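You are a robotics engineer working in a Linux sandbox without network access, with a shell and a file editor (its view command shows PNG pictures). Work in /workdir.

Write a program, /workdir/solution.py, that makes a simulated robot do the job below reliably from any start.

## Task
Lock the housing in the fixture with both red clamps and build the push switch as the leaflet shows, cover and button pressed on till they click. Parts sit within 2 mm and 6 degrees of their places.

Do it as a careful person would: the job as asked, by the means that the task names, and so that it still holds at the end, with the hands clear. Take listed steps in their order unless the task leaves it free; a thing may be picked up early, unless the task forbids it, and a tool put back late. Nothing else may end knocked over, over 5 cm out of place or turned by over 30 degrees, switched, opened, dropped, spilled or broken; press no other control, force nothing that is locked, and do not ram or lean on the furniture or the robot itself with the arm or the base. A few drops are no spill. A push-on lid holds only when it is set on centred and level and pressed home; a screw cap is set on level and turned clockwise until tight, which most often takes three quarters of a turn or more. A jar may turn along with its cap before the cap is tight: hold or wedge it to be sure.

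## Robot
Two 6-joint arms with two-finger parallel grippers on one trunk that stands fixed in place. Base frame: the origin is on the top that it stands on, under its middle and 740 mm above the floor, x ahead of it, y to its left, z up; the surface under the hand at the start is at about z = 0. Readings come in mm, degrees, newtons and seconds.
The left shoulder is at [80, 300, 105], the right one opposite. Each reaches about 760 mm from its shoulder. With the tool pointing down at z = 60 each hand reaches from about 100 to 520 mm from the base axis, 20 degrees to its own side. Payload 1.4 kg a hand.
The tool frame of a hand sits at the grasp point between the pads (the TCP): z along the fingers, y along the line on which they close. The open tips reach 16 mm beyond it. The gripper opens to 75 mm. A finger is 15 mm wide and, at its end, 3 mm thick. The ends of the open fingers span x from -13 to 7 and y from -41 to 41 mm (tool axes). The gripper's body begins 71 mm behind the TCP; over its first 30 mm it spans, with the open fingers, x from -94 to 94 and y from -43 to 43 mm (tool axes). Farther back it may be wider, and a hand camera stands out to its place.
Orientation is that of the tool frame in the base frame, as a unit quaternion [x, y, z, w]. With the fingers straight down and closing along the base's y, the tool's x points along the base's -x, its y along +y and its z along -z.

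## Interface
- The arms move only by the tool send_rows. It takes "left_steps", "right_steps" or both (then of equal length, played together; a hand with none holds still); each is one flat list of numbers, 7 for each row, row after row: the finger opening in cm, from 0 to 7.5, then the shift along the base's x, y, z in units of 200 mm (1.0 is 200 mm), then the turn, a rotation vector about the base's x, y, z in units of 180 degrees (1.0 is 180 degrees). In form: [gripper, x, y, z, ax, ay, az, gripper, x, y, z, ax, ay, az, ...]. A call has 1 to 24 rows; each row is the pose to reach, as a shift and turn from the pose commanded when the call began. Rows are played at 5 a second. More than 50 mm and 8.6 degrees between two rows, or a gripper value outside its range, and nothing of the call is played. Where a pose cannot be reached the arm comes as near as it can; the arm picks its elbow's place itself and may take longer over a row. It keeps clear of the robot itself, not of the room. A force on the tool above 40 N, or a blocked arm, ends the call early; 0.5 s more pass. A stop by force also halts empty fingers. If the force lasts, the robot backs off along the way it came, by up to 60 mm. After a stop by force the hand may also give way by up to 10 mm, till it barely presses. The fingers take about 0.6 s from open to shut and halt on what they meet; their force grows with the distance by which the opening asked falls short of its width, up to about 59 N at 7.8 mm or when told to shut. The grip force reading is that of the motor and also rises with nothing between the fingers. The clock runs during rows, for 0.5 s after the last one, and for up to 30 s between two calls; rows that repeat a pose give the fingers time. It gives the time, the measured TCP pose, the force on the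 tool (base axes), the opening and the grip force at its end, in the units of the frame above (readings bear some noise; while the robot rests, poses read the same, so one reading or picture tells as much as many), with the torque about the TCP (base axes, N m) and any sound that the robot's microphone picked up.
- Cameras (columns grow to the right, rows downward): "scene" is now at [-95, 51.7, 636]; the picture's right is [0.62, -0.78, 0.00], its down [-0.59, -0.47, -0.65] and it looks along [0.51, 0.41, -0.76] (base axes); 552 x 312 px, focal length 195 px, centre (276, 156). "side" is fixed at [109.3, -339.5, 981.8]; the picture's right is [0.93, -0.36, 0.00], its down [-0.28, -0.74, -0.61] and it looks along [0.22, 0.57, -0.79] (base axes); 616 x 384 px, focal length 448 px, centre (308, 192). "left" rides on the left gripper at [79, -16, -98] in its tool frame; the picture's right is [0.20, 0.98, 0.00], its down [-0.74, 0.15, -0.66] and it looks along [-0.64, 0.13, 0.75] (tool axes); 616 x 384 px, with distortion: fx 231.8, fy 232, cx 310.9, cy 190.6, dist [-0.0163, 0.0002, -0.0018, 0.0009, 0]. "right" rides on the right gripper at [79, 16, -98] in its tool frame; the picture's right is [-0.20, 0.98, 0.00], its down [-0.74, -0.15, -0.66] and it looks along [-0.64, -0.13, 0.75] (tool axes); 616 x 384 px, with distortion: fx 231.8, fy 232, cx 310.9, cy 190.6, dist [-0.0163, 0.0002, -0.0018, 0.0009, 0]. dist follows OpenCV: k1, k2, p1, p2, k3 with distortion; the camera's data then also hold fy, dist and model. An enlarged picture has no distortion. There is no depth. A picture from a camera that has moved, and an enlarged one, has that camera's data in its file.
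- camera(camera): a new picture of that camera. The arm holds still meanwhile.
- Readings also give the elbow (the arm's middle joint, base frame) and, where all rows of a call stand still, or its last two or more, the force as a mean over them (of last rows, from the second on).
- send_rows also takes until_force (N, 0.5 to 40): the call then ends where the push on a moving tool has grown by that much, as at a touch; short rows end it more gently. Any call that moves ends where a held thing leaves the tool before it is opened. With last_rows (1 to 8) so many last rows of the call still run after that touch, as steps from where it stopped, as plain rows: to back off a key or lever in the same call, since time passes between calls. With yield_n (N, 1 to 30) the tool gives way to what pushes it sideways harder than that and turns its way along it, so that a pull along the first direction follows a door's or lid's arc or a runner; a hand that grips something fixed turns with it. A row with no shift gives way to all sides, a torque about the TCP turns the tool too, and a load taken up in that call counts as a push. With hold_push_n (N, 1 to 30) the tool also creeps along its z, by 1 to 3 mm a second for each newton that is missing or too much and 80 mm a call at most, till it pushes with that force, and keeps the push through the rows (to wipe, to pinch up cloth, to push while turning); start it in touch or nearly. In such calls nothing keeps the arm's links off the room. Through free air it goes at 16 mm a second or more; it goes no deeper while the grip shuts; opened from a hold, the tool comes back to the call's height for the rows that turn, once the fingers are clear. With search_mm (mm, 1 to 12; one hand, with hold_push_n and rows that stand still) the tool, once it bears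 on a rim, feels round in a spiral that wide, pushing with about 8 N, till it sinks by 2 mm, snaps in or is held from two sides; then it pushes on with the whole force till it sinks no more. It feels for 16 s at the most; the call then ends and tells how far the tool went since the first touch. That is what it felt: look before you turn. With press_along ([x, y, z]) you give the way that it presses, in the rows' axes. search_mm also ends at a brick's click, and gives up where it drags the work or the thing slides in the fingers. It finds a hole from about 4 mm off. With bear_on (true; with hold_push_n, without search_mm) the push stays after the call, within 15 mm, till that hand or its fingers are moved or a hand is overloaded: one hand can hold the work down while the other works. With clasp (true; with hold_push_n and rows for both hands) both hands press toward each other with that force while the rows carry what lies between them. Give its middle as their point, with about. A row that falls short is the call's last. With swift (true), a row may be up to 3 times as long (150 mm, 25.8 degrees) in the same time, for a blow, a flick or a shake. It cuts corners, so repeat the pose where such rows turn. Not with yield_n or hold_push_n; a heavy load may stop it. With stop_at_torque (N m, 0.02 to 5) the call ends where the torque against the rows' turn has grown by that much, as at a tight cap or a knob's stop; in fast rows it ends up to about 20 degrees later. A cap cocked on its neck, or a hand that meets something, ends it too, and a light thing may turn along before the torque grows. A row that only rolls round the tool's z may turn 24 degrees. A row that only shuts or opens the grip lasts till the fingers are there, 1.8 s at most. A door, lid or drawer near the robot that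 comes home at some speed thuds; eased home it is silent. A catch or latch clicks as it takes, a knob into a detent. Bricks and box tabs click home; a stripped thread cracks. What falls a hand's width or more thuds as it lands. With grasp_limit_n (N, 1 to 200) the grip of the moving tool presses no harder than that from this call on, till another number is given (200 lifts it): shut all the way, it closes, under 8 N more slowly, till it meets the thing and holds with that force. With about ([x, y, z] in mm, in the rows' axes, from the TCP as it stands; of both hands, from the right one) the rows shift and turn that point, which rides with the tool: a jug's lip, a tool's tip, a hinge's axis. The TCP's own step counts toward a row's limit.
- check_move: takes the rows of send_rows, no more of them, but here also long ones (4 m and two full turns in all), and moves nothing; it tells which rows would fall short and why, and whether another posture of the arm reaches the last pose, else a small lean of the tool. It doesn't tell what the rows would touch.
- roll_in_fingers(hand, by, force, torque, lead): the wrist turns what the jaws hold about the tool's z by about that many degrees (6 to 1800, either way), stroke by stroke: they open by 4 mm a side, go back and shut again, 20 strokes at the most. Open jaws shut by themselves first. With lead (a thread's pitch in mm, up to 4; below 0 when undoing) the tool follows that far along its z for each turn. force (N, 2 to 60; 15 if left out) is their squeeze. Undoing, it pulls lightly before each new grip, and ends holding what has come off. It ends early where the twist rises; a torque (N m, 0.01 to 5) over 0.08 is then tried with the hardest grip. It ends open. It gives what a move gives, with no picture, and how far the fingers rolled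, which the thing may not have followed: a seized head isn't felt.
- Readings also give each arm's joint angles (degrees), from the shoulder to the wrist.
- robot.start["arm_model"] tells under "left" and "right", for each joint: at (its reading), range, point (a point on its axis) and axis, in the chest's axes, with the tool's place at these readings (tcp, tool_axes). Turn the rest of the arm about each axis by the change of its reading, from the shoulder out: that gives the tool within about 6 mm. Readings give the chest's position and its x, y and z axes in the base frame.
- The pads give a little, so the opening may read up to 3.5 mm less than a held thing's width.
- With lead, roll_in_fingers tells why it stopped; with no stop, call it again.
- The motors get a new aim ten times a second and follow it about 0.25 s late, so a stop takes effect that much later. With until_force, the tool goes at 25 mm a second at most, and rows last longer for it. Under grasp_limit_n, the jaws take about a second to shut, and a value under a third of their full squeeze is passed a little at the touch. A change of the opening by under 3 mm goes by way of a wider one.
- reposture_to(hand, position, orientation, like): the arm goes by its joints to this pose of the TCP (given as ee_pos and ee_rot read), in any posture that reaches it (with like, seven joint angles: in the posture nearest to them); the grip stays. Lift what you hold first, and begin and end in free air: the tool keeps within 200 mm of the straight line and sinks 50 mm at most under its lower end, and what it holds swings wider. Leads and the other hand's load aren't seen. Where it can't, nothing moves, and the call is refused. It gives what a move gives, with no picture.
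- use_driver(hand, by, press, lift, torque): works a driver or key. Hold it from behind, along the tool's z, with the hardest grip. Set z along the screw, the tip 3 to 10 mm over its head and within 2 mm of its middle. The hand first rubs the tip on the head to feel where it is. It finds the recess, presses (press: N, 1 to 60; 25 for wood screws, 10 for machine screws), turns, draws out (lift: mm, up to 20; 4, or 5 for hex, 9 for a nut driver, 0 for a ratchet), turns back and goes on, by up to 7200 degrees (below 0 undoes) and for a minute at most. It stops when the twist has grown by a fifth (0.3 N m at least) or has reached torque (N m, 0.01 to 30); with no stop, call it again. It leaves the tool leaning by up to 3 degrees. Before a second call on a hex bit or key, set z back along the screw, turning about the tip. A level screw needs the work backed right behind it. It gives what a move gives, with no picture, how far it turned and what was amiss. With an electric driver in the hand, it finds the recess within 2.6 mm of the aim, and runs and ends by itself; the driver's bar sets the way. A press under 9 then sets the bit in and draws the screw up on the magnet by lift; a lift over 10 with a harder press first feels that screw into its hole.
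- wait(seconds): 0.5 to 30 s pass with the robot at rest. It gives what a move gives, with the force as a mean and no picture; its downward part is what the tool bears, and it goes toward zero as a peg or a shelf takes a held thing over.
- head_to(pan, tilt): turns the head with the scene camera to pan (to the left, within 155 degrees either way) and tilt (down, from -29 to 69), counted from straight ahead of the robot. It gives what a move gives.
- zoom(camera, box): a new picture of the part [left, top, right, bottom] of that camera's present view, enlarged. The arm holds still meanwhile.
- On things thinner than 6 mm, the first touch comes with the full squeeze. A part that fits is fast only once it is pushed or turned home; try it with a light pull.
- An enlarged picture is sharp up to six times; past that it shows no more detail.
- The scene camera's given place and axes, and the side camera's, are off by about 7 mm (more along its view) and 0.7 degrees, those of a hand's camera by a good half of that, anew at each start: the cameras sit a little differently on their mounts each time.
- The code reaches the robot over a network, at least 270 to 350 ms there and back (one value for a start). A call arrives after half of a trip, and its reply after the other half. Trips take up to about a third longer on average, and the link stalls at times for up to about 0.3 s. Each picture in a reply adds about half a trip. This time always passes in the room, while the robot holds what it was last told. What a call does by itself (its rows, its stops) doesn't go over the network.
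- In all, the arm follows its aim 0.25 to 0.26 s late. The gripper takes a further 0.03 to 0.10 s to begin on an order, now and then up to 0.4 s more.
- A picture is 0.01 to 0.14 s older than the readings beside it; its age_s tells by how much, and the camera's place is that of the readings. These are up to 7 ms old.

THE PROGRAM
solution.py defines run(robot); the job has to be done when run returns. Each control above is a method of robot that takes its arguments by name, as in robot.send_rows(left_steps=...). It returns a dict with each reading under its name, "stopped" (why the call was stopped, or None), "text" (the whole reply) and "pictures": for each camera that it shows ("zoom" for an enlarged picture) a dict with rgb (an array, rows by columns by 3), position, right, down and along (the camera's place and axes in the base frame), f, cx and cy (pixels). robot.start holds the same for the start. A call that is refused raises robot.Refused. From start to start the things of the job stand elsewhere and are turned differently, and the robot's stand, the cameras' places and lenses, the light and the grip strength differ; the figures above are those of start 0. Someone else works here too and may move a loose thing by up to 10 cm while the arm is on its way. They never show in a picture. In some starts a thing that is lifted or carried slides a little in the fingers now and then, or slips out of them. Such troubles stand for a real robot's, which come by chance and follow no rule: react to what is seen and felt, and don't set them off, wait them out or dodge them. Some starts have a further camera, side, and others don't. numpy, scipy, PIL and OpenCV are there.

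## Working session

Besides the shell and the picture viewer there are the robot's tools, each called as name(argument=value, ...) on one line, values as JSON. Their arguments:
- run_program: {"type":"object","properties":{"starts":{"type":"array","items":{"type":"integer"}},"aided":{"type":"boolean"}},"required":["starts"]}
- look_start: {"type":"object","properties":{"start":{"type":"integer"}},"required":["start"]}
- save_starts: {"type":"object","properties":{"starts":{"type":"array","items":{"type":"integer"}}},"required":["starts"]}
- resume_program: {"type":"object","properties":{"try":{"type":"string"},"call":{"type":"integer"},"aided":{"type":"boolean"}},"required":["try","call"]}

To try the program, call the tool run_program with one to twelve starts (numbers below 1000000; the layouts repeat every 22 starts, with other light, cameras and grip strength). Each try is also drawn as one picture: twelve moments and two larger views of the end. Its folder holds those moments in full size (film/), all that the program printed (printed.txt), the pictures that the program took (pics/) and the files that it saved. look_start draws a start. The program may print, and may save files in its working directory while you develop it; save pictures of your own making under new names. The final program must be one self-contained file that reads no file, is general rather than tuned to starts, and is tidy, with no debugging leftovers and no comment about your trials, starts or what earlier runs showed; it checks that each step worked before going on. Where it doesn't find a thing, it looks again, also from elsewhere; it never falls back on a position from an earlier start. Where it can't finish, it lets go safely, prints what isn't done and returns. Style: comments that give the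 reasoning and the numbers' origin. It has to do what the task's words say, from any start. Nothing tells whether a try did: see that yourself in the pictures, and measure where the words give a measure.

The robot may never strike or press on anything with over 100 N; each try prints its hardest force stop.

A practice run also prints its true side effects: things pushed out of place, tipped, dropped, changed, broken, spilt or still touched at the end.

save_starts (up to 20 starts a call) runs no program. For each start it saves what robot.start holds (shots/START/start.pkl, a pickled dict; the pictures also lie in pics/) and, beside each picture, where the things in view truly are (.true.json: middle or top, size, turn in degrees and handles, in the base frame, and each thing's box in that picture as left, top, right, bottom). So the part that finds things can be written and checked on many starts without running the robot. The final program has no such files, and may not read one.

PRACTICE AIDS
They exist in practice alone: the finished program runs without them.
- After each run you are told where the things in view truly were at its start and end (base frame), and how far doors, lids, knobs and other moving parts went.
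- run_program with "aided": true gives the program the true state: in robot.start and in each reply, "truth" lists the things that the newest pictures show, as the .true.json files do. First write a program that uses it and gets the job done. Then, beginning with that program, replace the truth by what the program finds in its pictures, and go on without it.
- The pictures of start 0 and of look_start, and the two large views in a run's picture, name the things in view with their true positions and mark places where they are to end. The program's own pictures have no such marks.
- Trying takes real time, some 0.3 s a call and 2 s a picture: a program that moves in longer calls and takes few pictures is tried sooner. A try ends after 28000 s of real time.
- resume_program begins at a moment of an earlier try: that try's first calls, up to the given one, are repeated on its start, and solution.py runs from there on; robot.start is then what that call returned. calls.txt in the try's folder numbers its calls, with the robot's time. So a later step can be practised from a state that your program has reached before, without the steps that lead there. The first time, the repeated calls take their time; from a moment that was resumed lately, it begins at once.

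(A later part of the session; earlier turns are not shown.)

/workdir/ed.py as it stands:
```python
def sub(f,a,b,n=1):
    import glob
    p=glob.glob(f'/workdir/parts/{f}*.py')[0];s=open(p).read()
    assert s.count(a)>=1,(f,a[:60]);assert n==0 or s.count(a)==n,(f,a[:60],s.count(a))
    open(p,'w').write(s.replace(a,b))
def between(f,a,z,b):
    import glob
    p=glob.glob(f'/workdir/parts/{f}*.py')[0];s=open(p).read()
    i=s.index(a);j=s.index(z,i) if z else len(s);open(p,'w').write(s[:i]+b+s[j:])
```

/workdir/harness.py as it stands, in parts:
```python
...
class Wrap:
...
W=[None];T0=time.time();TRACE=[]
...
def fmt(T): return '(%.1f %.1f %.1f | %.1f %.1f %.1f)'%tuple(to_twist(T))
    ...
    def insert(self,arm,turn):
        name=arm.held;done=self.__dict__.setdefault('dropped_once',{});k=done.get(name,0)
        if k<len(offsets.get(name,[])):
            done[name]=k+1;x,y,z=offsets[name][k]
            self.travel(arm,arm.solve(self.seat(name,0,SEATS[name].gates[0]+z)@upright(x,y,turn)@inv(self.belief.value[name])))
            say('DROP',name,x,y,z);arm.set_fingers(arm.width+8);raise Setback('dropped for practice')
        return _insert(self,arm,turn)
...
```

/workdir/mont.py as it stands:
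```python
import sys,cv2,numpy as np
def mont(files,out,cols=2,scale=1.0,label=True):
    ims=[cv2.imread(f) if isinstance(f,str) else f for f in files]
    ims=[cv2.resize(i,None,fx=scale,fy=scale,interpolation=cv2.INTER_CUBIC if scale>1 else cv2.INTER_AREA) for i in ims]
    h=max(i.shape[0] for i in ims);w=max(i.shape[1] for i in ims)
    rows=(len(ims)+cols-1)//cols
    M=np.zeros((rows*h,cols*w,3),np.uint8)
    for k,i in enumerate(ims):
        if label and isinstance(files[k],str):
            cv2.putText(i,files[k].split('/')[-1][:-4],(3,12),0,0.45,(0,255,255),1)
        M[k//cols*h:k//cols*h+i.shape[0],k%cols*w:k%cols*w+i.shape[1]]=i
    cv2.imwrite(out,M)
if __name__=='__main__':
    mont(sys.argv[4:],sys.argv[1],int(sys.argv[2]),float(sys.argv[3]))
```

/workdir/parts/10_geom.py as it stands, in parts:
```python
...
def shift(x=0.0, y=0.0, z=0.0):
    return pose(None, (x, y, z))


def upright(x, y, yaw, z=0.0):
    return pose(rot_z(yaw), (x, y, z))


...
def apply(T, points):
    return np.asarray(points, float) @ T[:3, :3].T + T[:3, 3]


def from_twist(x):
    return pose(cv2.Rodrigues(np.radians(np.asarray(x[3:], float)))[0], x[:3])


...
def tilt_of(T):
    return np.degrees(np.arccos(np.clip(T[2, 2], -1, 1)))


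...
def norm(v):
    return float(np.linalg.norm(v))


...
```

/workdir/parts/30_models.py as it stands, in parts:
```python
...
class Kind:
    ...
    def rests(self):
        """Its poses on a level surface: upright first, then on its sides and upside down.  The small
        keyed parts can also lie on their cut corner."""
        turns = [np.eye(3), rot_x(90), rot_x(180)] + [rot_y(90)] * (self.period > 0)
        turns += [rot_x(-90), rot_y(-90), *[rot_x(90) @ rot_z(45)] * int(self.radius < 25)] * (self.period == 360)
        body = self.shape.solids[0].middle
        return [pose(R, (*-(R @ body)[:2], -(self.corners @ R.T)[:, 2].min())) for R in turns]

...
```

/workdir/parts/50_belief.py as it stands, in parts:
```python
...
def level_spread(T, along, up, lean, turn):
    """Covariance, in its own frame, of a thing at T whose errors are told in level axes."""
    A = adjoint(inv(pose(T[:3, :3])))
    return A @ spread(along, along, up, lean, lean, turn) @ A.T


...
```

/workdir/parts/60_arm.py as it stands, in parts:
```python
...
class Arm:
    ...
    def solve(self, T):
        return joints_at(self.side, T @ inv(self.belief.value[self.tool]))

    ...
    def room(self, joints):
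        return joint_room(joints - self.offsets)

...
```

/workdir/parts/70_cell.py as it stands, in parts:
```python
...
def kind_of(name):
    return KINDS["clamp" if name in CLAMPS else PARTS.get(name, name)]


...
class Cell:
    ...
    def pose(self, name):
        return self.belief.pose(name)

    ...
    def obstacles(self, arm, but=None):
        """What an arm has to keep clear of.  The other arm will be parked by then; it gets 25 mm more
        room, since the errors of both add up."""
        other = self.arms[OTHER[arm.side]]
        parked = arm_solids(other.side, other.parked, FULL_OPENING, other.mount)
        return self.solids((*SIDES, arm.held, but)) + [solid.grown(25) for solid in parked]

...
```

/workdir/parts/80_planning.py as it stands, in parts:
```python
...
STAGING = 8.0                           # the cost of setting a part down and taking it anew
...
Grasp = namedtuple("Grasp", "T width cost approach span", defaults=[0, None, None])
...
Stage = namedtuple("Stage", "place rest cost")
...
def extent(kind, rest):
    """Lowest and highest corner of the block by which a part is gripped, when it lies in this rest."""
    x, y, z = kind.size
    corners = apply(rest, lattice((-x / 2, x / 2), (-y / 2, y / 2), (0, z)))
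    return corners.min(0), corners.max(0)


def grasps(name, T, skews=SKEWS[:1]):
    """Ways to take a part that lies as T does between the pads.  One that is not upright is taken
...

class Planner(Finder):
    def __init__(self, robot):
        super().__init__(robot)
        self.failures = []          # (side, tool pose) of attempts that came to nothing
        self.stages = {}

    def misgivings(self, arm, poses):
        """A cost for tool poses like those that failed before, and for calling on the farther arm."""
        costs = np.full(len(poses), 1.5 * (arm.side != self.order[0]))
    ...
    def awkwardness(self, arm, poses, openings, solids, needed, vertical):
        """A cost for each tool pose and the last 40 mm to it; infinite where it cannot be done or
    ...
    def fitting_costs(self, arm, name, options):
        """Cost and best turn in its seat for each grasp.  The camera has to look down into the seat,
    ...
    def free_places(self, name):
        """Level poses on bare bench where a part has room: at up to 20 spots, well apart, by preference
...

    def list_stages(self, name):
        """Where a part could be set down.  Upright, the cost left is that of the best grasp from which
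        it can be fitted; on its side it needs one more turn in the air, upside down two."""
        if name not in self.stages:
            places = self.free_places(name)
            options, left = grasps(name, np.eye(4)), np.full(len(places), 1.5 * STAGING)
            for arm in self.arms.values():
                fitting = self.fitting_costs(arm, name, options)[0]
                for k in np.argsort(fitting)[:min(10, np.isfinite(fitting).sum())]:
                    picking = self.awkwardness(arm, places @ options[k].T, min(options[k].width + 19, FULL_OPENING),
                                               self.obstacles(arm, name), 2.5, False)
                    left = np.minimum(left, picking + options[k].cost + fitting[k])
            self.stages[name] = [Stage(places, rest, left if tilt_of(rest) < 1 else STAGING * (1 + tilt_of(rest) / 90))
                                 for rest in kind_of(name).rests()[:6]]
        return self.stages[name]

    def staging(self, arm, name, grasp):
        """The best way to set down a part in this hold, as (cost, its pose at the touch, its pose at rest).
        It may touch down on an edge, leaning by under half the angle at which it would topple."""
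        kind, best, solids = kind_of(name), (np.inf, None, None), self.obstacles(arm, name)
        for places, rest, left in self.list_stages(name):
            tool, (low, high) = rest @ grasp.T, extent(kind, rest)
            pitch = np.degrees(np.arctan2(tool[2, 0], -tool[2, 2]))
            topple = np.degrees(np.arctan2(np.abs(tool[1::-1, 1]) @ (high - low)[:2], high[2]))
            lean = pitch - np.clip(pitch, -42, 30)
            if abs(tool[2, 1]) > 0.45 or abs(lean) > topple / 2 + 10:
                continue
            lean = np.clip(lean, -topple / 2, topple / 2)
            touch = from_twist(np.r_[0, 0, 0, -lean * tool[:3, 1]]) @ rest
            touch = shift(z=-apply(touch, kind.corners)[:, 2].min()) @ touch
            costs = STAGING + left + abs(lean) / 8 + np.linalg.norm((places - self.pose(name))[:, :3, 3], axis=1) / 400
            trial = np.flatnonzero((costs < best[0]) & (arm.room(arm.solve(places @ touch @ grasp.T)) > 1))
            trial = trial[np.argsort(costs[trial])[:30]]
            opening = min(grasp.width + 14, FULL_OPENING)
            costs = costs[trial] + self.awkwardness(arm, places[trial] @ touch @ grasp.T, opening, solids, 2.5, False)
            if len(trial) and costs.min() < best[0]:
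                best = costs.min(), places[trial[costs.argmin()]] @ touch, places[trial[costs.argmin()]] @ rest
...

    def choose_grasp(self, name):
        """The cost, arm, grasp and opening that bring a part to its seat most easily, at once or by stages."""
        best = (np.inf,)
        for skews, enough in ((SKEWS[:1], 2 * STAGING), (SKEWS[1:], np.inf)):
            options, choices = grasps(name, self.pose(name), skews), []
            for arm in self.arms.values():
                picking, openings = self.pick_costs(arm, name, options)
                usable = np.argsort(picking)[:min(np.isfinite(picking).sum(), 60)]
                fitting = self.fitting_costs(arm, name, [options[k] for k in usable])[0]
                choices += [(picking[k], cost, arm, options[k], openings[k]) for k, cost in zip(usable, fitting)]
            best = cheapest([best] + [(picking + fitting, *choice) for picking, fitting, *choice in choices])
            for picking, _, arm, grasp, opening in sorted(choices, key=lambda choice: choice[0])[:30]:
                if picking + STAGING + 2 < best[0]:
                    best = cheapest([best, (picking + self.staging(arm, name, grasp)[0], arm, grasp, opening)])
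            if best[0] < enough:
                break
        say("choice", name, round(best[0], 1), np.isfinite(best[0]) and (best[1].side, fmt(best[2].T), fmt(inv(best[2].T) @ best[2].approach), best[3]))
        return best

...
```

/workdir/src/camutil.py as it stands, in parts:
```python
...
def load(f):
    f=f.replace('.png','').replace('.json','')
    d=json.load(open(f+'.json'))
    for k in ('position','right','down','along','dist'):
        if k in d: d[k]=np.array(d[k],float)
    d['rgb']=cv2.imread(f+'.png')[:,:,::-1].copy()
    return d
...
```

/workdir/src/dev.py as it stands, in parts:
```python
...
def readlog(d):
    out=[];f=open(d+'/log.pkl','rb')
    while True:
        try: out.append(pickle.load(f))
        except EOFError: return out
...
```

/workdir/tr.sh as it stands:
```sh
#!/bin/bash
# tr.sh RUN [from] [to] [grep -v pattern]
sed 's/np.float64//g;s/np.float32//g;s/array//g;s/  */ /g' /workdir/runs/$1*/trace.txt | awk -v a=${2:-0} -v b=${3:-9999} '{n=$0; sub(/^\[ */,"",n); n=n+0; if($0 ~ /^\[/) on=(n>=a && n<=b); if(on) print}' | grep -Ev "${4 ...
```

```bash
cd /workdir && cat parts/30_models.py | sed -n 100,185p; cat parts/45_search.py
```

```text
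    shape = Shape(1.2)
    shape.body(box(22, 9, 0.8), 0, 23.5, bevel=0.5, foot=1.0)
    for end in (-1, 1):
        shape.mark(disc(2.44, 12), shift(7.5 * end, 0, 24))
        shape.mark(disc(3.1, 16), pose(rot_x(90 * end), (0, -4.55 * end, 16.8)))
    return shape


def lamp_shape():
    shape = Shape(1.2)
    shape.body(disc(6), 0, 15.5, foot=0.75)
    shape.body(disc(6), 15.5, 30, bevel=1.0)
    shape.mark(disc(5), shift(z=30))
    shape.solids.append(column(0, 0, 3, 30, 32))        # the dome shows no edge
    return shape


def cover_shape():
    shape = Shape(2.2)
    shape.body(box(104, 56, 2), 0, 19, bevel=0.5)
    shape.mark(disc(7.05), shift(0, 17, 19))
    shape.mark(disc(4.7), shift(0, -7, 19))
    return shape


def button_shape():
    shape = Shape(1.5)
    shape.body(disc(12), 0, 15.3, bevel=2.5, foot=1.25)
    return shape


def lattice(xs, ys, zs):
    return np.array([(x, y, z) for x in np.linspace(*xs, 4) for y in np.linspace(*ys, 3) for z in zs], float)


class Kind:
    """What is known of a kind of thing.  Its tint (mean and spread of log red/green, log blue/green
    and log green, each less the bench's) shows at the coloured points; it looks the same after a
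    turn by its period (0 if it is round); the grain (mm) is the step of a first, coarse search;
    the size is that of the block by which it is gripped."""

    def __init__(self, shape, tint, spreads, coloured, period, grain, size=None):
        self.shape, self.sketch = shape, shape.thinned(250)
        self.tint, self.spreads, self.coloured = tint, spreads, coloured
        self.period, self.grain, self.size = period, grain, size
        self.corners = shape.corners[ConvexHull(shape.corners).vertices]
        self.radius = np.hypot(*self.corners[:, :2].T).max()

    def rests(self):
        """Its poses on a level surface: upright first, then on its sides and upside down.  The small
        keyed parts can also lie on their cut corner."""
        turns = [np.eye(3), rot_x(90), rot_x(180)] + [rot_y(90)] * (self.period > 0)
        turns += [rot_x(-90), rot_y(-90), *[rot_x(90) @ rot_z(45)] * int(self.radius < 25)] * (self.period == 360)
        body = self.shape.solids[0].middle
        return [pose(R, (*-(R @ body)[:2], -(self.corners @ R.T)[:, 2].min())) for R in turns]

    def leanings(self, steepest):
        """Its poses when tilted every way about its coloured middle, some 20 degrees apart."""
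        turns = []
        for tilt in np.arange(0, steepest + 1, 18):
            count = max(1, round(18 * np.sin(np.radians(tilt)))) if self.period else 1
            turns += [rot_z(way) @ rot_x(tilt) @ rot_z(-way) for way in np.linspace(0, 360, count, endpoint=False)]
        return [pose(R, -R @ self.coloured.mean(0)) for R in turns]


WHITE, RED = (0.14, -0.16, 0.55), (1.0, -0.12, -0.6)
SHEET = np.array([(x, -96 + 147 * t, 3 + 262 * t) for x in np.linspace(-195, 195, 7) for t in np.linspace(0.05, 0.95, 6)])
KINDS = {
    "fixture": Kind(fixture_shape(), (-0.95, -0.18, 0.17), (0.3, 0.08, 0.5), lattice((-40, -20), (43, 47), [76]), 360, 8),
    "leaflet": Kind(leaflet_shape(), WHITE, (0.05, 0.05, 0.5), SHEET, 360, 16),
    "clamp": Kind(clamp_shape(), RED, (0.3, 0.12, 0.5), lattice((-2, 2), (-12, 12), [83, 95]), 360, 2),
    "housing": Kind(housing_shape(), (0.12, -0.09, 0.1), (0.05, 0.05, 0.5),
                    lattice((-56, 56), (-24, 24), [7]), 360, 3, (132, 56, 16)),
    "contact unit": Kind(contact_shape(), (0.11, -0.09, -0.8), (0.08, 0.09, 0.4),
                         lattice((-9, 9), (-11, 11), [4, 14]), 360, 2, (26, 29, 25)),
    "orange terminal": Kind(terminal_shape(), (0.8, -0.6, -0.35), (0.17, 0.17, 0.5),
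                            lattice((-8, 8), (-11, 11), [4, 20]), 360, 2, (22, 29, 25)),
    "green terminal": Kind(terminal_shape(), (-0.47, -0.6, -0.05), (0.15, 0.15, 0.5),
                           lattice((-8, 8), (-11, 11), [4, 20]), 360, 2, (22, 29, 25)),
    "cord grip": Kind(cord_grip_shape(), (0.14, -0.14, 0.3), (0.05, 0.05, 0.35),
                      lattice((-8, 8), (-2, 2), [4, 20]), 180, 1.5, (22, 9, 23.5)),
    "lamp": Kind(lamp_shape(), (0.48, -1.05, 0.15), (0.14, 0.35, 0.4),
                 lattice((-2, 2), (-2, 2), [21, 28]), 0, 1.5, (11.6, 11.6, 32)),
    "cover": Kind(cover_shape(), WHITE, (0.05, 0.05, 0.3), lattice((-46, 46), (-23, 23), [4, 15]), 360, 3, (104, 56, 19)),
    "button": Kind(button_shape(), RED, (0.3, 0.12, 0.5), lattice((-7, 7), (-6, 6), [4, 11]), 0, 2, (24, 24, 14)),
}
# ======================================================================================
# Searching pictures
# ======================================================================================

GRID = np.stack(np.broadcast_arrays(np.arange(-120, 880, 20)[:, None], np.arange(-1100, 1100, 20), 0.0), -1)    # on the bench
BENCH_TINT = np.array([-0.15, 0.15, 4.9])       # log red/green, log blue/green and log green of the bench in plain light


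class Search:
    """Finds things on a level surface in one view: their colour suggests places, a coarse
    comparison of edges and colours gives the turn, and the fit has the last word."""

    def __init__(self, view, others, swatches):
        """The swatches are the tints that this camera has seen at the bench's level; this view's are added."""
        self.view, self.others, self.fields, self.maps = view, others, {}, {}
        log = np.log(view.smooth + 8)
        tint = np.dstack([log[..., 0] - log[..., 1], log[..., 2] - log[..., 1], log[..., 1]])
        near = GRID[np.linalg.norm(GRID - (250, 0, 0), axis=2) < 600] + (0, 0, 1)
        swatches += list(sample_image(tint, view.project(near[self.in_sight(near)])))
        # The bench is the reference for colour, which takes out the light and the camera's cast.
        # Whatever these are, it is the bluest of the large surfaces.
        seen = np.array(swatches + [BENCH_TINT] * 3)
        usual = seen[np.argsort(seen[:, 1] - seen[:, 0])[int(0.85 * len(seen))]]
        for _ in range(4):
            usual = seen[np.linalg.norm((seen - usual)[:, :2], axis=1) < 0.05].mean(0)
        sparse = tint[::4, ::4].reshape(-1, 3)
        bench = sparse[np.linalg.norm((sparse - usual)[:, :2], axis=1) < 0.08]
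        self.tint = tint - np.float32(np.median(bench, 0) if len(bench) > 200 else usual)
        self.bench = self.likeness((0, 0, -0.2), (0.04, 0.04, 0.6))

    def likeness(self, tint, spreads):
        d = (self.tint - np.float32(tint)) / np.float32(spreads)
        return np.exp(-np.square(np.einsum("ijk,ijk->ij", d, d) / 9))      # flat-topped, ends at 3 spreads

    def colour(self, kind):
        if kind not in self.maps:
            self.maps[kind] = self.likeness(kind.tint, kind.spreads) * (1 - self.bench)
        return self.maps[kind]

    def ridges(self, pixels):
        """Edges as vectors at twice their normal's angle, spread over about so many pixels."""
        level = max(0, int(round(2 * np.log2(pixels))))
        if level not in self.fields:
            blur = 0.6 * 2 ** (level / 2)
            log = np.log(cv2.GaussianBlur(self.view.smooth, (0, 0), blur) + 30)
            gx, gy = (cv2.Sobel(log, cv2.CV_32F, *order, scale=blur / 8) for order in ((1, 0), (0, 1)))
            xx, yy, xy = (np.einsum("ijk,ijk->ij", a, b) for a, b in ((gx, gx), (gy, gy), (gx, gy)))
            self.fields[level] = np.dstack([xx - yy, 2 * xy]) / (xx + yy + 0.04 ** 2)[..., None]
        return self.fields[level]

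    def in_sight(self, points):
        seen = self.view.inside(self.view.project(points))
        seen[seen] = ~hidden(points[seen], self.view.eye, self.others)
        return seen

    def patches(self, kind, height, middle, reach, allowed):
        """Middles of the patches of the kind's colour that have bench round them, the best first.
        They are sought at this height, within reach of a middle, where the test allows."""
        step = 1.5 * kind.grain
        xs = np.arange(-reach, reach + step, step)
        points = np.stack(np.broadcast_arrays(middle[0] + xs[:, None], middle[1] + xs, height), -1)
        uv = self.view.project(points)
        value = sample_image(self.colour(kind), uv)
        strong = value > 0.2
        strong[strong] = allowed(points[strong]) & self.in_sight(points[strong])
        size = max(1, np.ptp(kind.coloured[:, 0]) / 5 / step)
        value = ndimage.gaussian_filter(value * strong, size)
        bench = ndimage.uniform_filter(sample_image(self.bench, uv) * self.view.inside(uv), int(3.5 * kind.radius / step))
        peaks = np.argwhere((value == ndimage.maximum_filter(value, int(4 * size + 3))) & (value > 0.1) & (bench > 0.1))
        return [points[i, j] for i, j in sorted(peaks, key=lambda ij: -(value * np.minimum(bench, 0.6))[tuple(ij)])]

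    def slide(self, kind, T, reach):
        """Try the thing at T and on a level grid round it.  Gives the best score (up to 1) and pose."""
        view, shape = self.view, kind.sketch
        seen = seen_samples(view, shape, T, self.others)
        if seen.sum() < 6:
            return 0.0, T
        _, normal, _, span = view.edges_of(shape, T, seen)
        steps = kind.grain * np.arange(-np.ceil(reach / kind.grain), np.ceil(reach / kind.grain) + 1)
        moves = np.stack(np.broadcast_arrays(steps[:, None], steps, 0), -1).reshape(-1, 1, 3)

        def under(image, points):
            return sample_image(image, view.pixels(apply(inv(view.T), points) + moves @ view.T[:3, :3]))

        pixels = kind.grain * view.f / norm(view.eye - T[:3, 3])
        doubled = np.c_[normal[:, 0] ** 2 - normal[:, 1] ** 2, 2 * normal[:, 0] * normal[:, 1]]
        edges = (under(self.ridges(pixels), apply(T, shape.samples[seen, :3])) * doubled).sum(2) @ span / span.sum()
        score = 0.5 * edges
        # Its own colour should show inside it, and the bench round its outline; what is hidden counts half.
        inside = apply(T, kind.coloured)
        outline = cv2.convexHull(view.project(apply(T, kind.corners)).astype(np.float32))[:, 0]
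        outline = np.concatenate([outline + t * (np.roll(outline, 1, 0) - outline) for t in (0.25, 0.75)])
        around = view.on_plane(outline + 2.5 * pixels * unit(outline - outline.mean(0)), 0)
        for weight, image, points in ((0.3, self.colour(kind), inside), (0.2, self.bench, around)):
            score += weight * np.where(self.in_sight(points), under(image, points), 0.5).mean(1)
        best = np.argmax(score)
        return score[best], shift(*moves[best, 0]) @ T

    def refine(self, kind, T, covariance):
        """Fit a thing from a guess.  The fit's quality is its support plus its score."""
        fit = fit_shape([self.view], kind.shape, T, covariance(T), self.others, capture=kind.grain)
        fit.guess, fit.quality = T, fit.support + self.slide(kind, fit.T, 0)[0]
        return fit

    def locate(self, kind, place, reach, rests, covariance, turns=None):
        """Best fit of a thing whose colour is near this place, in any of these rests, and at any turn
        unless their range is given."""
        step = min(20, np.degrees(1.5 * kind.grain / kind.radius))
        trials = []
        for k, rest in enumerate(rests):
            first, last = turns or (0, kind.period if tilt_of(rest) < 1 else 360)
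            for yaw in np.linspace(first, last, max(1, int((last - first) / step)), endpoint=False):
                T = upright(0, 0, yaw) @ rest
                T = shift(*(place - apply(T, kind.coloured).mean(0))[:2]) @ T
                trials.append((*self.slide(kind, T, reach), k, yaw))
        trials.sort(key=lambda trial: -trial[0])
        fits, tried, most = [], [], max(4, len(rests) // 5)
        for score, T, k, yaw in trials:
            fresh = all(k != j or abs(wrap(yaw - y)) > 35 for j, y in tried)
            if fresh and len(fits) < most and score > 0.8 * trials[0][0] > 0.36:
                tried.append((k, yaw))
                fits.append(self.refine(kind, T, covariance))
        return max(fits, key=lambda fit: fit.quality, default=None)


class Rummage(Search):
    """A search for one kind of thing on top of others.  Any other colour counts as its background,
    and since its height is not known, nothing is taken to hide that."""

    def __init__(self, view, others, swatches, kind):
        super().__init__(view, others, swatches)
        self.bench = 1 - self.colour(kind)

    def in_sight(self, points):
        return self.view.inside(self.view.project(points))
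```

```bash
cd /workdir && W=200 ./tr.sh 051_start3 325 460 " route | settle | top " | head -120
```

```text
[325] closed 20.8 22.0 22.0
[327] fit first cord grip sup 0.63 mer 0.62 L1554 f1390 off (-0.2 0.1 0.0 | -0.1 0.3 -0.1) sig 1.7 2.7 0.2s
[327] ADVANCE first cord grip clock 756.5
[327] deliver first cord grip 0.9709570012561004 inf False
[328] DROP first cord grip 0 0 22
[329] SETBACK dropped for practice 
[330] ADVANCE first cord grip clock 765.1
[330] FIND first cord grip
[332] fit fixture sup 0.61 mer 0.61 L4426 f450 off (0.1 0.1 -1.0 | -0.1 -0.1 -0.2) sig 3.9 0.9 0.3s
[334] fit housing sup 0.54 mer 0.54 L3257 f572 off (-0.1 0.0 0.9 | 0.1 -0.1 0.0) sig 2.8 0.7 1.2s
[334] fit first cord grip sup 0.74 mer 0.71 L610 f572 off (2.3 2.3 2.5 | 0.4 -0.2 0.6) sig 4.8 1.8 0.1s
[334] FOUND first cord grip (432.5 215.6 80.7 | 8.3 -14.6 44.5)
[334] ADVANCE first cord grip clock 797.4
[334] choice first cord grip 9.0 ('left', '(0.0 2.0 31.7 | 122.0 122.0 -10.7)', '(0.0 0.0 0.0 | 0.0 0.0 0.0)', (42.0))
[336] fit first cord grip sup 0.67 mer 0.67 L1264 f1387 off (-0.5 -0.8 -2.0 | 0.3 0.0 -0.2) sig 3.1 1.0 0.2s
[338] fit first cord grip sup 0.60 mer 0.59 L1558 f1390 off (0.5 -0.8 -0.6 | -0.3 0.3 -0.1) sig 2.1 0.6 0.2s
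[340] fit first cord grip sup 0.62 mer 0.62 L1560 f1390 off (-0.0 -0.3 -0.3 | -0.1 0.1 -0.0) sig 1.2 0.3 0.1s
[343] closed 20.9 22.0 22.0
[345] fit first cord grip sup 0.59 mer 0.59 L1575 f1389 off (-0.1 -0.1 -0.0 | 0.5 0.2 -0.5) sig 1.7 2.7 0.1s
[345] ADVANCE first cord grip clock 815.0
[345] deliver first cord grip inf 10.215163912580866 (420.0 380.0 0.0 | 0.0 0.0 90.0)
[351] ADVANCE first cord grip clock 830.1
[351] FIND first cord grip
[353] inspect first cord grip [405. 378. 12.] 1 ((0.25), (0.87), '(402.8 378.0 0.4 | 0.4 -0.1 91.2)')
[353] inspect first cord grip [445. 333. 12.] 1 None
[353] inspect first cord grip [407. 381. 9.] 3 ((0.52), (1.42), '(414.1 379.0 6.0 | 73.1 -70.3 -68.0)')
[353] FOUND first cord grip (414.1 378.9 4.5 | 72.7 -70.1 -68.1)
[353] ADVANCE first cord grip clock 831.8
[353] choice first cord grip 25.5 ('left', '(0.0 13.4 11.8 | 69.3 -69.3 69.3)', '(0.0 0.0 0.0 | 0.0 0.0 0.0)', (42.0))
[353] stroke first cord grip inf False
[355] fit first cord grip sup 0.61 mer 0.60 L2101 f1353 off (-0.5 0.2 0.3 | 0.7 -0.6 0.9) sig 2.9 1.3 0.1s
[358] fit first cord grip sup 0.62 mer 0.61 L2253 f1358 off (0.8 0.2 -0.4 | -0.4 -0.2 0.1) sig 1.9 0.5 0.2s
[359] closed 21.0 22.0 22.0
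[361] fit first cord grip sup 0.65 mer 0.64 L1515 f1390 off (0.2 0.3 0.5 | -2.7 -0.2 0.5) sig 1.5 2.7 0.1s
[361] ADVANCE first cord grip clock 847.8
[361] deliver first cord grip inf 24.782413453647866 (431.8 380.0 4.5 | 69.3 -69.3 -69.3)
[367] ADVANCE first cord grip clock 859.2
[367] FIND first cord grip
[369] inspect first cord grip [421. 381. 12.] 1 ((0.25), (0.87), '(419.6 378.6 -0.1 | 0.3 -0.3 90.8)')
[369] inspect first cord grip [446. 333. 12.] 1 None
[369] inspect first cord grip [423. 381. 9.] 3 ((0.55), (1.44), '(431.0 379.7 5.9 | 73.5 -70.1 -68.6)')
[369] FOUND first cord grip (430.9 379.5 4.5 | 73.1 -69.9 -68.7)
[369] ADVANCE first cord grip clock 861.0
[369] choice first cord grip 25.6 ('left', '(-0.0 14.2 13.7 | 76.6 -76.6 64.3)', '(0.0 0.0 0.0 | 0.0 0.0 0.0)', (42.0))
[369] stroke first cord grip inf False
[371] fit first cord grip sup 0.66 mer 0.62 L1863 f1369 off (-0.3 -0.9 0.3 | -2.1 -0.5 1.8) sig 3.4 1.4 0.1s
[374] fit first cord grip sup 0.72 mer 0.72 L2043 f1383 off (0.5 0.3 -0.4 | -0.3 -0.2 0.1) sig 2.1 0.6 0.2s
[375] closed 21.2 22.0 22.0
[377] fit first cord grip sup 0.70 mer 0.69 L1492 f1390 off (0.2 0.7 0.2 | -0.2 -0.4 0.3) sig 1.6 2.7 0.1s
[377] ADVANCE first cord grip clock 876.9
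[377] deliver first cord grip inf 24.946874396921753 (431.8 380.0 4.5 | 69.3 -69.3 -69.3)
[383] ADVANCE first cord grip clock 888.3
[383] FIND first cord grip
[385] inspect first cord grip [421. 381. 12.] 1 ((0.25), (0.88), '(419.5 379.4 -0.2 | 0.2 -0.3 90.7)')
[385] inspect first cord grip [446. 333. 12.] 1 None
[385] inspect first cord grip [423. 381. 9.] 3 ((0.54), (1.45), '(431.0 380.3 5.8 | 73.0 -70.7 -68.4)')
[385] FOUND first cord grip (430.8 380.2 4.5 | 72.6 -70.5 -68.5)
[385] ADVANCE first cord grip clock 890.2
[385] choice first cord grip 25.5 ('left', '(-0.0 14.2 13.7 | 76.6 -76.6 64.3)', '(0.0 0.0 0.0 | 0.0 0.0 0.0)', (42.0))
[385] stroke first cord grip inf False
[387] fit first cord grip sup 0.62 mer 0.60 L1870 f1384 off (0.1 -0.3 0.0 | -2.1 -0.2 1.2) sig 3.4 1.4 0.1s
[390] fit first cord grip sup 0.71 mer 0.71 L2050 f1390 off (0.8 0.1 0.0 | -0.3 -0.1 0.1) sig 2.1 0.5 0.1s
[391] closed 21.3 22.0 22.0
[393] fit first cord grip sup 0.68 mer 0.68 L1522 f1390 off (0.1 0.4 0.5 | -0.3 -0.4 0.2) sig 1.6 2.7 0.1s
[393] ADVANCE first cord grip clock 906.4
[393] deliver first cord grip inf 24.968846480716927 (431.8 380.0 4.5 | 69.3 -69.3 -69.3)
[399] ADVANCE first cord grip clock 917.6
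[399] FIND first cord grip
[401] inspect first cord grip [421. 376. 12.] 1 ((0.24), (0.86), '(419.9 379.7 -0.4 | 0.2 -0.2 90.8)')
[401] inspect first cord grip [444. 333. 12.] 1 None
[401] inspect first cord grip [423. 378. 9.] 3 ((0.56), (1.46), '(431.3 380.9 5.9 | 74.0 -70.0 -69.0)')
[401] FOUND first cord grip (431.3 380.7 4.5 | 73.5 -69.8 -69.0)
[401] ADVANCE first cord grip clock 919.5
[401] choice first cord grip 25.6 ('left', '(-0.0 14.2 13.7 | 76.6 -76.6 64.3)', '(0.0 0.0 0.0 | 0.0 0.0 0.0)', (42.0))
[401] stroke first cord grip inf False
[403] fit first cord grip sup 0.65 mer 0.60 L1867 f1375 off (-0.1 -0.6 0.1 | -2.1 -0.5 2.2) sig 3.4 1.3 0.1s
[406] fit first cord grip sup 0.71 mer 0.71 L2045 f1387 off (0.3 0.1 -0.1 | -0.3 -0.0 0.2) sig 2.2 0.6 0.2s
[407] closed 21.0 22.0 22.0
[409] fit first cord grip sup 0.66 mer 0.66 L1517 f1390 off (0.1 -0.2 0.3 | -0.2 -0.3 0.3) sig 1.5 2.7 0.1s
[409] ADVANCE first cord grip clock 935.6
[409] deliver first cord grip inf 25.02433596496045 (431.8 380.0 4.5 | 69.3 -69.3 -69.3)
[415] ADVANCE first cord grip clock 946.8
[415] FIND first cord grip
[417] inspect first cord grip [423. 381. 12.] 1 ((0.23), (0.85), '(420.2 378.8 -0.1 | 0.3 -0.2 90.4)')
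[417] inspect first cord grip [453. 342. 12.] 1 None
[417] inspect first cord grip [423. 381. 9.] 3 ((0.53), (1.43), '(431.7 380.0 5.8 | 73.2 -70.5 -68.7)')
[417] FOUND first cord grip (431.6 379.8 4.5 | 72.8 -70.3 -68.8)
[417] ADVANCE first cord grip clock 948.8
[417] choice first cord grip 25.6 ('left', '(-0.0 14.2 13.7 | 76.6 -76.6 64.3)', '(0.0 0.0 0.0 | 0.0 0.0 0.0)', (42.0))
[417] stroke first cord grip inf False
[419] fit first cord grip sup 0.64 mer 0.61 L1873 f1384 off (0.1 -0.7 0.3 | -2.1 -0.5 1.5) sig 3.4 1.4 0.2s
[422] fit first cord grip sup 0.71 mer 0.71 L2053 f1384 off (0.5 0.4 -0.0 | -0.2 -0.1 0.1) sig 2.1 0.6 0.2s
[426] fit first cord grip sup 0.71 mer 0.71 L2055 f1390 off (-0.0 -0.1 -0.1 | 0.0 -0.0 0.0) sig 1.2 0.3 0.1s
[427] closed 21.1 22.0 22.0
[429] fit first cord grip sup 0.66 mer 0.65 L1608 f1390 off (0.1 0.0 0.0 | -0.0 -0.4 0.2) sig 1.5 2.7 0.1s
[429] ADVANCE first cord grip clock 970.0
[429] deliver first cord grip inf 24.48547199152374 (431.8 380.0 4.5 | 69.3 -69.3 -69.3)
[435] ADVANCE first cord grip clock 981.2
[435] FIND first cord grip
[437] inspect first cord grip [421. 383. 12.] 1 ((0.24), (0.88), '(419.6 378.9 0.3 | 0.3 -0.4 90.6)')
[437] inspect first cord grip [455. 345. 12.] 1 None
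[437] inspect first cord grip [423. 381. 9.] 3 ((0.55), (1.44), '(431.4 380.0 5.5 | 73.4 -70.1 -68.8)')
[437] FOUND first cord grip (431.2 379.7 4.5 | 73.0 -70.0 -68.8)
[437] ADVANCE first cord grip clock 983.2
[437] choice first cord grip 25.6 ('left', '(-0.0 14.2 13.7 | 76.6 -76.6 64.3)', '(0.0 0.0 0.0 | 0.0 0.0 0.0)', (42.0))
[437] stroke first cord grip inf False
[439] fit first cord grip sup 0.64 mer 0.61 L1863 f1376 off (-0.1 -0.1 -0.6 | -1.9 -0.5 1.7) sig 3.4 1.4 0.1s
[442] fit first cord grip sup 0.72 mer 0.71 L2036 f1376 off (0.4 -0.5 0.5 | -0.4 -0.0 0.2) sig 2.2 0.6 0.2s
[443] closed 20.9 22.0 22.0
[445] fit first cord grip sup 0.67 mer 0.67 L1503 f1390 off (0.1 -0.1 0.4 | -0.2 -0.4 0.3) sig 1.5 2.7 0.1s
[445] ADVANCE first cord grip clock 999.3
[445] deliver first cord grip inf 24.999952028452785 (431.8 380.0 4.5 | 69.3 -69.3 -69.3)
[451] ADVANCE first cord grip clock 1010.8
[451] FIND first cord grip
[453] inspect first cord grip [423. 381. 12.] 1 ((0.24), (0.87), '(420.4 379.7 -0.1 | 0.3 -0.2 90.7)')
[453] inspect first cord grip [468. 356. 12.] 1 None
[453] inspect first cord grip [423. 378. 9.] 3 ((0.55), (1.44), '(431.8 380.9 5.8 | 73.9 -70.0 -68.9)')
[453] FOUND first cord grip (431.8 380.6 4.5 | 73.4 -69.8 -68.9)
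[454] END clock 1016.7 rss 366
```

```bash
cd /workdir && cp -r parts parts_bak_ctx11 && cat > /tmp/e.py <<'EOF'
import sys;sys.path.insert(0,'/workdir')
from ed import *
s=open('/workdir/parts/80_planning.py').read()
a=s.index("    def list_stages(self, name):"); z=s.index("    def choose_grasp(self, name):")
new='''    def list_stages(self, name):
        """Where and how a part could be set down.  The cost left is that of the best grasp there by which it can
        be fitted, if it is upright, or else be turned toward upright."""
        if name not in self.stages:
            kind, places, stages = kind_of(name), self.free_places(name), []
            for rest in sorted(kind.rests()[:6], key=tilt_of):
                options, left = grasps(name, rest), np.full(len(places), STAGING * (1.5 + tilt_of(rest) / 45))
                turning = [[STAGING + touchdown(kind, stage.rest, grasp)[0] + stage.cost.min(initial=np.inf)
                            for grasp in options] for stage in stages]
                for arm in self.arms.values():
                    onward = np.min(turning, 0) if stages else self.fitting_costs(arm, name, options)[0]
                    for k in np.argsort(onward)[:min(4 if stages else 10, np.isfinite(onward).sum())]:
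                        picking = self.awkwardness(arm, places @ rest @ options[k].T, min(options[k].width + 19, FULL_OPENING),
                                                   self.obstacles(arm, name), 2.5, False)
                        left = np.minimum(left, picking + options[k].cost + onward[k])
                stages.append(Stage(places, rest, left))
            self.stages[name] = stages
        return self.stages[name]

    def staging(self, arm, name, grasp):
        """The best way to set down a part in this hold, as (cost, its pose at the touch, its pose at rest)."""
        best, solids = (np.inf, None, None), self.obstacles(arm, name)
        for places, rest, left in self.list_stages(name):
            cost, touch = touchdown(kind_of(name), rest, grasp)
            if touch is None:
                continue
            costs = STAGING + left + cost + np.linalg.norm((places - self.pose(name))[:, :3, 3], axis=1) / 400
            trial = np.flatnonzero((costs < best[0]) & (arm.room(arm.solve(places @ touch @ grasp.T)) > 1))
            trial = trial[np.argsort(costs[trial])[:30]]
            opening = min(grasp.width + 14, FULL_OPENING)
            costs = costs[trial] + self.awkwardness(arm, places[trial] @ touch @ grasp.T, opening, solids, 2.5, False)
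            if len(trial) and costs.min() < best[0]:
                best = costs.min(), places[trial[costs.argmin()]] @ touch, places[trial[costs.argmin()]] @ rest
        return best

'''
s=s[:a]+new+s[z:]
s=s.replace('''class Planner(Finder):''','''def touchdown(kind, rest, grasp):
    """The cost and the pose with which a part in this hold meets the bench, to come to this rest.  It may
    touch down on an edge, leaning by under half the angle at which it would topple."""
    tool, (low, high) = rest @ grasp.T, extent(kind, rest)
    pitch = np.degrees(np.arctan2(tool[2, 0], -tool[2, 2]))
    topple = np.degrees(np.arctan2(np.abs(tool[1::-1, 1]) @ (high - low)[:2], high[2]))
    lean = pitch - np.clip(pitch, -42, 30)
    if abs(tool[2, 1]) > 0.45 or abs(lean) > topple / 2 + 10:
        return np.inf, None
    lean = np.clip(lean, -topple / 2, topple / 2)
    touch = from_twist(np.r_[0, 0, 0, -lean * tool[:3, 1]]) @ rest
    return abs(lean) / 8, shift(z=-apply(touch, kind.corners)[:, 2].min()) @ touch


class Planner(Finder):''')
open('/workdir/parts/80_planning.py','w').write(s)
EOF
python3 /tmp/e.py; cat lib.py; cat > h9.py <<'EOF'
from lib import *
import harness,time
class Dummy: n=0
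harness.W[0]=Dummy();harness.TRACE.append(sys.stdout)
np.set_printoptions(linewidth=200,suppress=True)
for cp in ('051_start0/cp_442','051_start3/cp_361','051_start3/cp_345','051_start0/cp_075','051_start0/cp_187'):
    job=pickle.load(open(f'runs/{cp}.pkl','rb'));arm=job.arms['left'];arm.in_step=True
    name=arm.held;job.stages.clear();print(cp,name)
    if not name: continue
    t=time.time();st=job.list_stages(name);print('time',time.time()-t,[(round(tilt_of(s.rest)),np.round(np.percentile(s.cost,[0,10,50]),1)) for s in st])
    grasp = Grasp(inv(job.belief.value[name]), arm.width)
    c,touch,rest=job.staging(arm,name,grasp);print(c,fmt(touch),fmt(rest))
    for _ in range(3):
        arm.held=None;job.belief.put(name,rest,level_spread(rest,1,.3,.1,1))
        c,a,g,o=job.choose_grasp(name)
        f=job.fitting_costs(a,name,[g])[0][0]
        if np.isfinite(f): print('fit',f);break
        c,touch,rest=job.staging(a,name,g);print(c,fmt(touch),fmt(rest))
EOF
python3 h9.py
```

```text
import sys,json,glob,pickle,time;sys.path.insert(0,'/workdir/src')
for f in sorted(glob.glob('/workdir/parts/*.py')): exec(compile(open(f).read(),f,'exec'))
from dev import readlog
np.set_printoptions(precision=2,suppress=True,linewidth=170)
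LAY={int(k):v for k,v in json.load(open('/workdir/layouts.json')).items()}
def truepose(s,name):
    if name=='fixture':
        a,b=[np.array(next(t for t in LAY[s] if t['name'].startswith(n))['pivot']) for n in('left sw','right sw')]
        return [upright(*((a+b)/2)[:2],np.degrees(np.arctan2(*(b-a)[1::-1])))]
    return [upright(*t['centre'][:2],t['yaw']) for t in LAY[s] if name in t['name'] and 'yaw' in t]
def scenepics(s):
    L=readlog(glob.glob(f'/workdir/runs/01[12]_start{s}')[0])
    return [r['pictures']['scene'] for n,k,r in L if n=='camera'][0],[r['pictures']['zoom'] for n,k,r in L if n=='zoom'],L
def mosaic(s):
    full,Z,L=scenepics(s);Z=Z[:9];T=[]
    for k,p in enumerate(Z):
        ref=full['rgb'][k//3*104:k//3*104+104,k%3*184:k%3*184+184].astype(float);sm=cv2.resize(p['rgb'],(184,104),interpolation=cv2.INTER_AREA).astype(float)
        T.append(np.clip(p['rgb']*np.median((ref+1)/(sm+1),(0,1)),0,255).astype('uint8'))
    return View({**Z[0],'rgb':np.vstack([np.hstack(T[j*3:j*3+3]) for j in range(3)])})
def draw(view,shape,T,others=(),k=2,col=(0,255,255),im=None):
    if im is None: im=cv2.resize(view.rgb[:,:,::-1],None,fx=k,fy=k,interpolation=cv2.INTER_CUBIC)
    seen=seen_samples(view,shape,T,others)
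    if seen.sum()==0: return im
    uv,n,J,sp=view.edges_of(shape,T,seen);o,sure=view.nearest_edges(uv,n,.8)
    for (u,v),s in zip((uv+.5)*k-.5,sure): cv2.circle(im,(int(round(u*8)),int(round(v*8))),6,col if s>.4 else (255,0,255),-1,cv2.LINE_AA,3)
    return im
def drawsolid(view,solid,im,k=2,col=(0,255,0)):
    uv=(view.project(solid.corners)+.5)*k-.5
    cv2.polylines(im,[cv2.convexHull(np.round(uv).astype(np.int32))],True,col,1,cv2.LINE_AA)
def crop(im,view,P,k,w,h):
    u,v=(view.project(np.array(P,float))*k).astype(int);im=cv2.copyMakeBorder(im,h,h,w,w,cv2.BORDER_CONSTANT);u=np.clip(u,0,im.shape[1]-2*w);v=np.clip(v,0,im.shape[0]-2*h);return im[v+h-h//2:v+h+h-h//2,u+w-w//2:u+w+w-w//2]
def loadfit(f):
    d=pickle.load(open(f,'rb'));rgb=cv2.imdecode(d['rgb'],1)
    v=View(dict(rgb=rgb,f=d['f'],cx=d['centre'][0]+.5,cy=d['centre'][1]+.5,right=d['T'][:3,0],down=d['T'][:3,1],along=d['T'][:3,2],position=d['T'][:3,3]))
    return v,d
def fmt(T): return '(%.1f %.1f %.1f | %.1f %.1f %.1f)'%tuple(to_twist(T))
051_start0/cp_442 lamp
time 2.825448989868164 [(0, array([1.3, 1.3, 1.4])), (90, array([12.6, 12.7, 28. ])), (180, array([24.6, 24.7, 44. ]))]
21.902896462271837 (386.7 43.9 6.0 | 80.9 -46.7 -46.7) (386.7 43.9 6.0 | 80.9 -46.7 -46.7)
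[  0] choice lamp 13.3 ('left', '(-0.0 12.8 21.7 | 90.7 90.7 -52.4)', '(0.0 0.0 0.0 | 0.0 0.0 0.0)', np.float64(32.0))
11.239510092755452 (380.0 40.0 0.9 | 7.8 7.8 89.8) (380.0 40.0 0.0 | 0.0 0.0 90.0)
[  0] choice lamp 1.4 ('left', '(0.0 2.0 36.2 | 122.0 122.0 -10.7)', '(0.0 0.0 0.0 | 0.0 0.0 0.0)', np.float64(32.0))
fit 0.9811615429385858
051_start3/cp_361 first cord grip
time 2.00947904586792 [(0, array([1.3, 1.4, 2.3])), (90, array([12.7, 13. , 28. ])), (90, array([13.5, 13.8, 28. ])), (180, array([44., 44., 44.]))]
21.545451468125382 (385.9 409.8 4.5 | 29.6 -110.4 -110.4) (385.9 409.8 4.5 | 29.6 -110.4 -110.4)
[  0] choice first cord grip 13.5 ('left', '(-0.0 14.3 17.4 | 90.7 90.7 -52.4)', '(0.0 0.0 0.0 | 0.0 0.0 0.0)', np.float64(42.0))
11.443566549233504 (380.0 420.0 0.6 | 9.5 5.5 59.8) (380.0 420.0 0.0 | 0.0 0.0 60.0)
[  0] choice first cord grip 1.4 ('left', '(0.0 2.0 31.7 | 122.0 122.0 -10.7)', '(0.0 0.0 0.0 | 0.0 0.0 0.0)', np.float64(42.0))
fit 0.9769452491896358
051_start3/cp_345 first cord grip
time 2.574403762817383 [(0, array([1.5, 1.5, 1.7])), (90, array([12.9, 13.4, 28. ])), (90, array([13.7, 14.2, 28. ])), (180, array([44., 44., 44.]))]
10.215163912580866 (420.0 380.0 0.0 | 0.0 0.0 90.0) (420.0 380.0 0.0 | 0.0 0.0 90.0)
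[  0] choice first cord grip 1.5 ('left', '(0.0 2.0 31.7 | 122.0 122.0 -10.7)', '(0.0 0.0 0.0 | 0.0 0.0 0.0)', np.float64(42.0))
fit 1.099495600090266
051_start0/cp_075 housing
time 1.480208158493042 [(0, array([1. , 1. , 2.1])), (90, array([28., 28., 28.])), (90, array([12.8, 13.1, 28. ])), (90, array([24.6, 24.8, 28. ])), (90, array([12.8, 13.1, 28. ])), (180, array([44., 44., 44.]))]
9.665757390447554 (380.0 540.0 0.0 | -0.0 -0.0 -90.0) (380.0 540.0 0.0 | -0.0 -0.0 -90.0)
[  0] choice housing 1.1 ('left', '(0.0 0.0 22.9 | 180.0 -0.0 0.0)', '(0.0 0.0 0.0 | 0.0 0.0 0.0)', np.float64(75.0))
fit 0.699294327191623
051_start0/cp_187 orange terminal
time 2.5164239406585693 [(0, array([1.2, 1.2, 1.5])), (90, array([13.2, 13.4, 28. ])), (90, array([13.4, 13.5, 28. ])), (90, array([13.2, 13.4, 28. ])), (90, array([13.4, 13.5, 28. ])), (180, array([44., 44., 44.]))]
9.992578173575275 (480.0 480.0 0.0 | -0.0 -0.0 -150.0) (480.0 480.0 0.0 | -0.0 -0.0 -150.0)
[  0] choice orange terminal 1.3 ('left', '(2.0 -0.0 32.2 | -179.3 0.0 15.7)', '(0.0 0.0 0.0 | 0.0 0.0 0.0)', np.float64(48.0))
fit 0.9028113027571397
```

```bash
cd /workdir && ls runs/051_start3/pics | sed -n 1,1000p | grep -E '^(33|34|35)' | grep png | tr '\n' ' '; sed -n 345,353p runs/051_start3/calls.txt | cut -c1-200
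```

```text
330_zoom.png 332_zoom.png 334_zoom.png 336_zoom.png 338_zoom.png 341_zoom.png 347_zoom.png 349_zoom.png 351_zoom.png 354_zoom.png 345 815.3 s zoom
346 820.8 s send_rows
347 822.9 s send_rows
348 824.5 s send_rows
349 826.0 s send_rows
350 827.6 s send_rows
351 830.1 s send_rows
352 831.8 s send_rows
353 832.2 s zoom
```

```bash
cd /workdir && python3 - <<'EOF'
from ed import *
sub('80',"min(4 if stages else 10, np","min(10, np")
EOF
python3 h9.py | grep -E '^time|cp_'; python3 mont.py v/a.png 3 0.8 runs/051_start3/pics/{330,332,336,338,341,347}_zoom.png
```

```text
051_start0/cp_442 lamp
time 3.6551499366760254 [(0, array([1.3, 1.3, 1.4])), (90, array([12.6, 12.7, 28. ])), (180, array([24.6, 24.7, 25.9]))]
051_start3/cp_361 first cord grip
time 3.2980196475982666 [(0, array([1.3, 1.4, 2.3])), (90, array([12.7, 13. , 28. ])), (90, array([13.1, 13.3, 26.1])), (180, array([24.8, 25.1, 26.3]))]
051_start3/cp_345 first cord grip
time 4.2918782234191895 [(0, array([1.5, 1.5, 1.7])), (90, array([12.9, 13.4, 28. ])), (90, array([13.3, 13.5, 25.2])), (180, array([25.1, 25.4, 26.4]))]
051_start0/cp_075 housing
time 2.6059539318084717 [(0, array([1. , 1. , 2.1])), (90, array([28., 28., 28.])), (90, array([12.8, 13.1, 28. ])), (90, array([23.8, 24. , 28. ])), (90, array([12.8, 13.1, 28. ])), (180, array([44., 44., 44.]))]
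051_start0/cp_187 orange terminal
time 4.096981048583984 [(0, array([1.2, 1.2, 1.5])), (90, array([13.2, 13.3, 23.6])), (90, array([12.9, 13. , 25.4])), (90, array([13.2, 13.3, 22.8])), (90, array([12.9, 13. , 28. ])), (180, array([25. , 25.1, 28.1]))]
```

View /workdir/v/a.png

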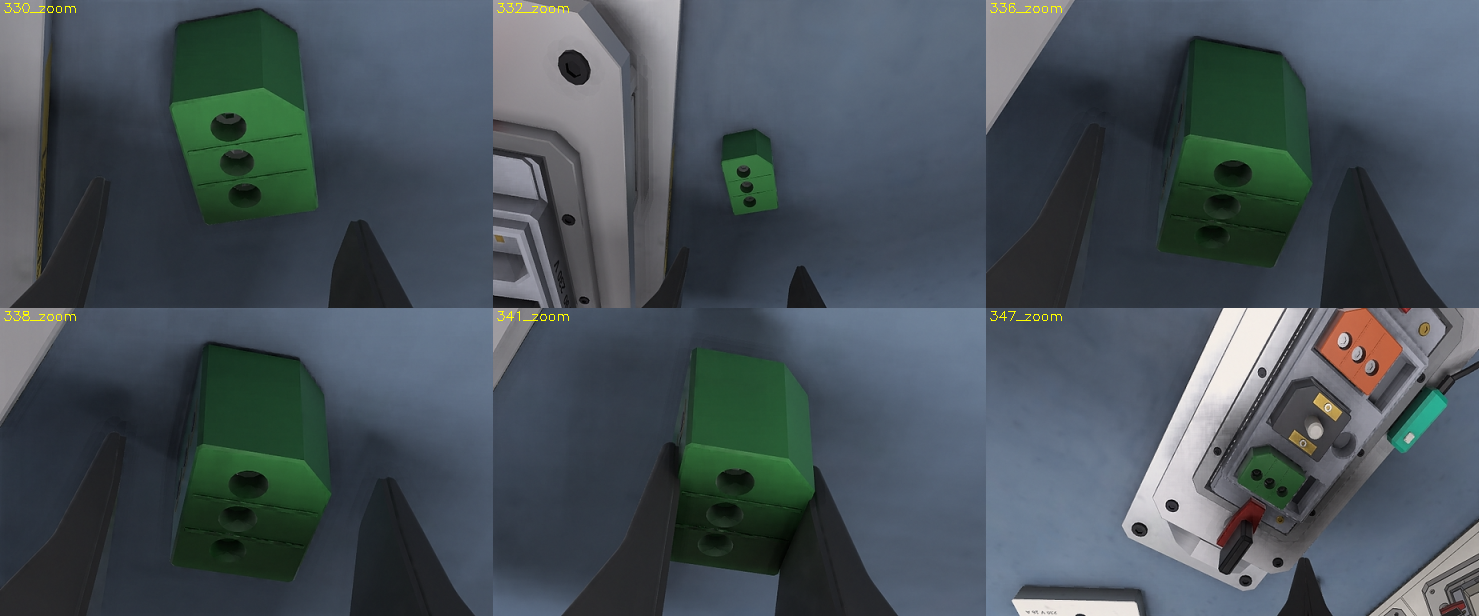

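```bash
cd /workdir && ls runs/051_start3/fits | grep -E '(33[4-9]|34[0-9]|35[0-9])' | tr '\n' ' '; python3 mont.py v/a.png 3 0.5 $(ls runs/051_start3/fits/*.jpg | grep -E '/(334|336|340|345|355)'); python3 - <<'EOF'
from lib import *
L=readlog('/workdir/runs/051_start3')
for i in range(344,353):
    n,k,r=L[i];print(i+1,n,r.get('left_ee_pos'),r.get('left_wrist_force'),r.get('left_opening'),r.get('sound'),r.get('stopped'))
EOF
```

```text
334.jpg 334_first.pkl 334_housing.pkl 336.jpg 336_first.pkl 338.jpg 338_first.pkl 340.jpg 340_first.pkl 345.jpg 345_first.pkl 355.jpg 355_first.pkl 358.jpg 358_first.pkl Traceback (most recent call last):
  File "<stdin>", line 2, in <module>
  File "/workdir/src/dev.py", line 11, in readlog
    out=[];f=open(d+'/log.pkl','rb')
             ~~~~^^^^^^^^^^^^^^^^^^^
FileNotFoundError: [Errno 2] No such file or directory: '/workdir/runs/051_start3/log.pkl'
```

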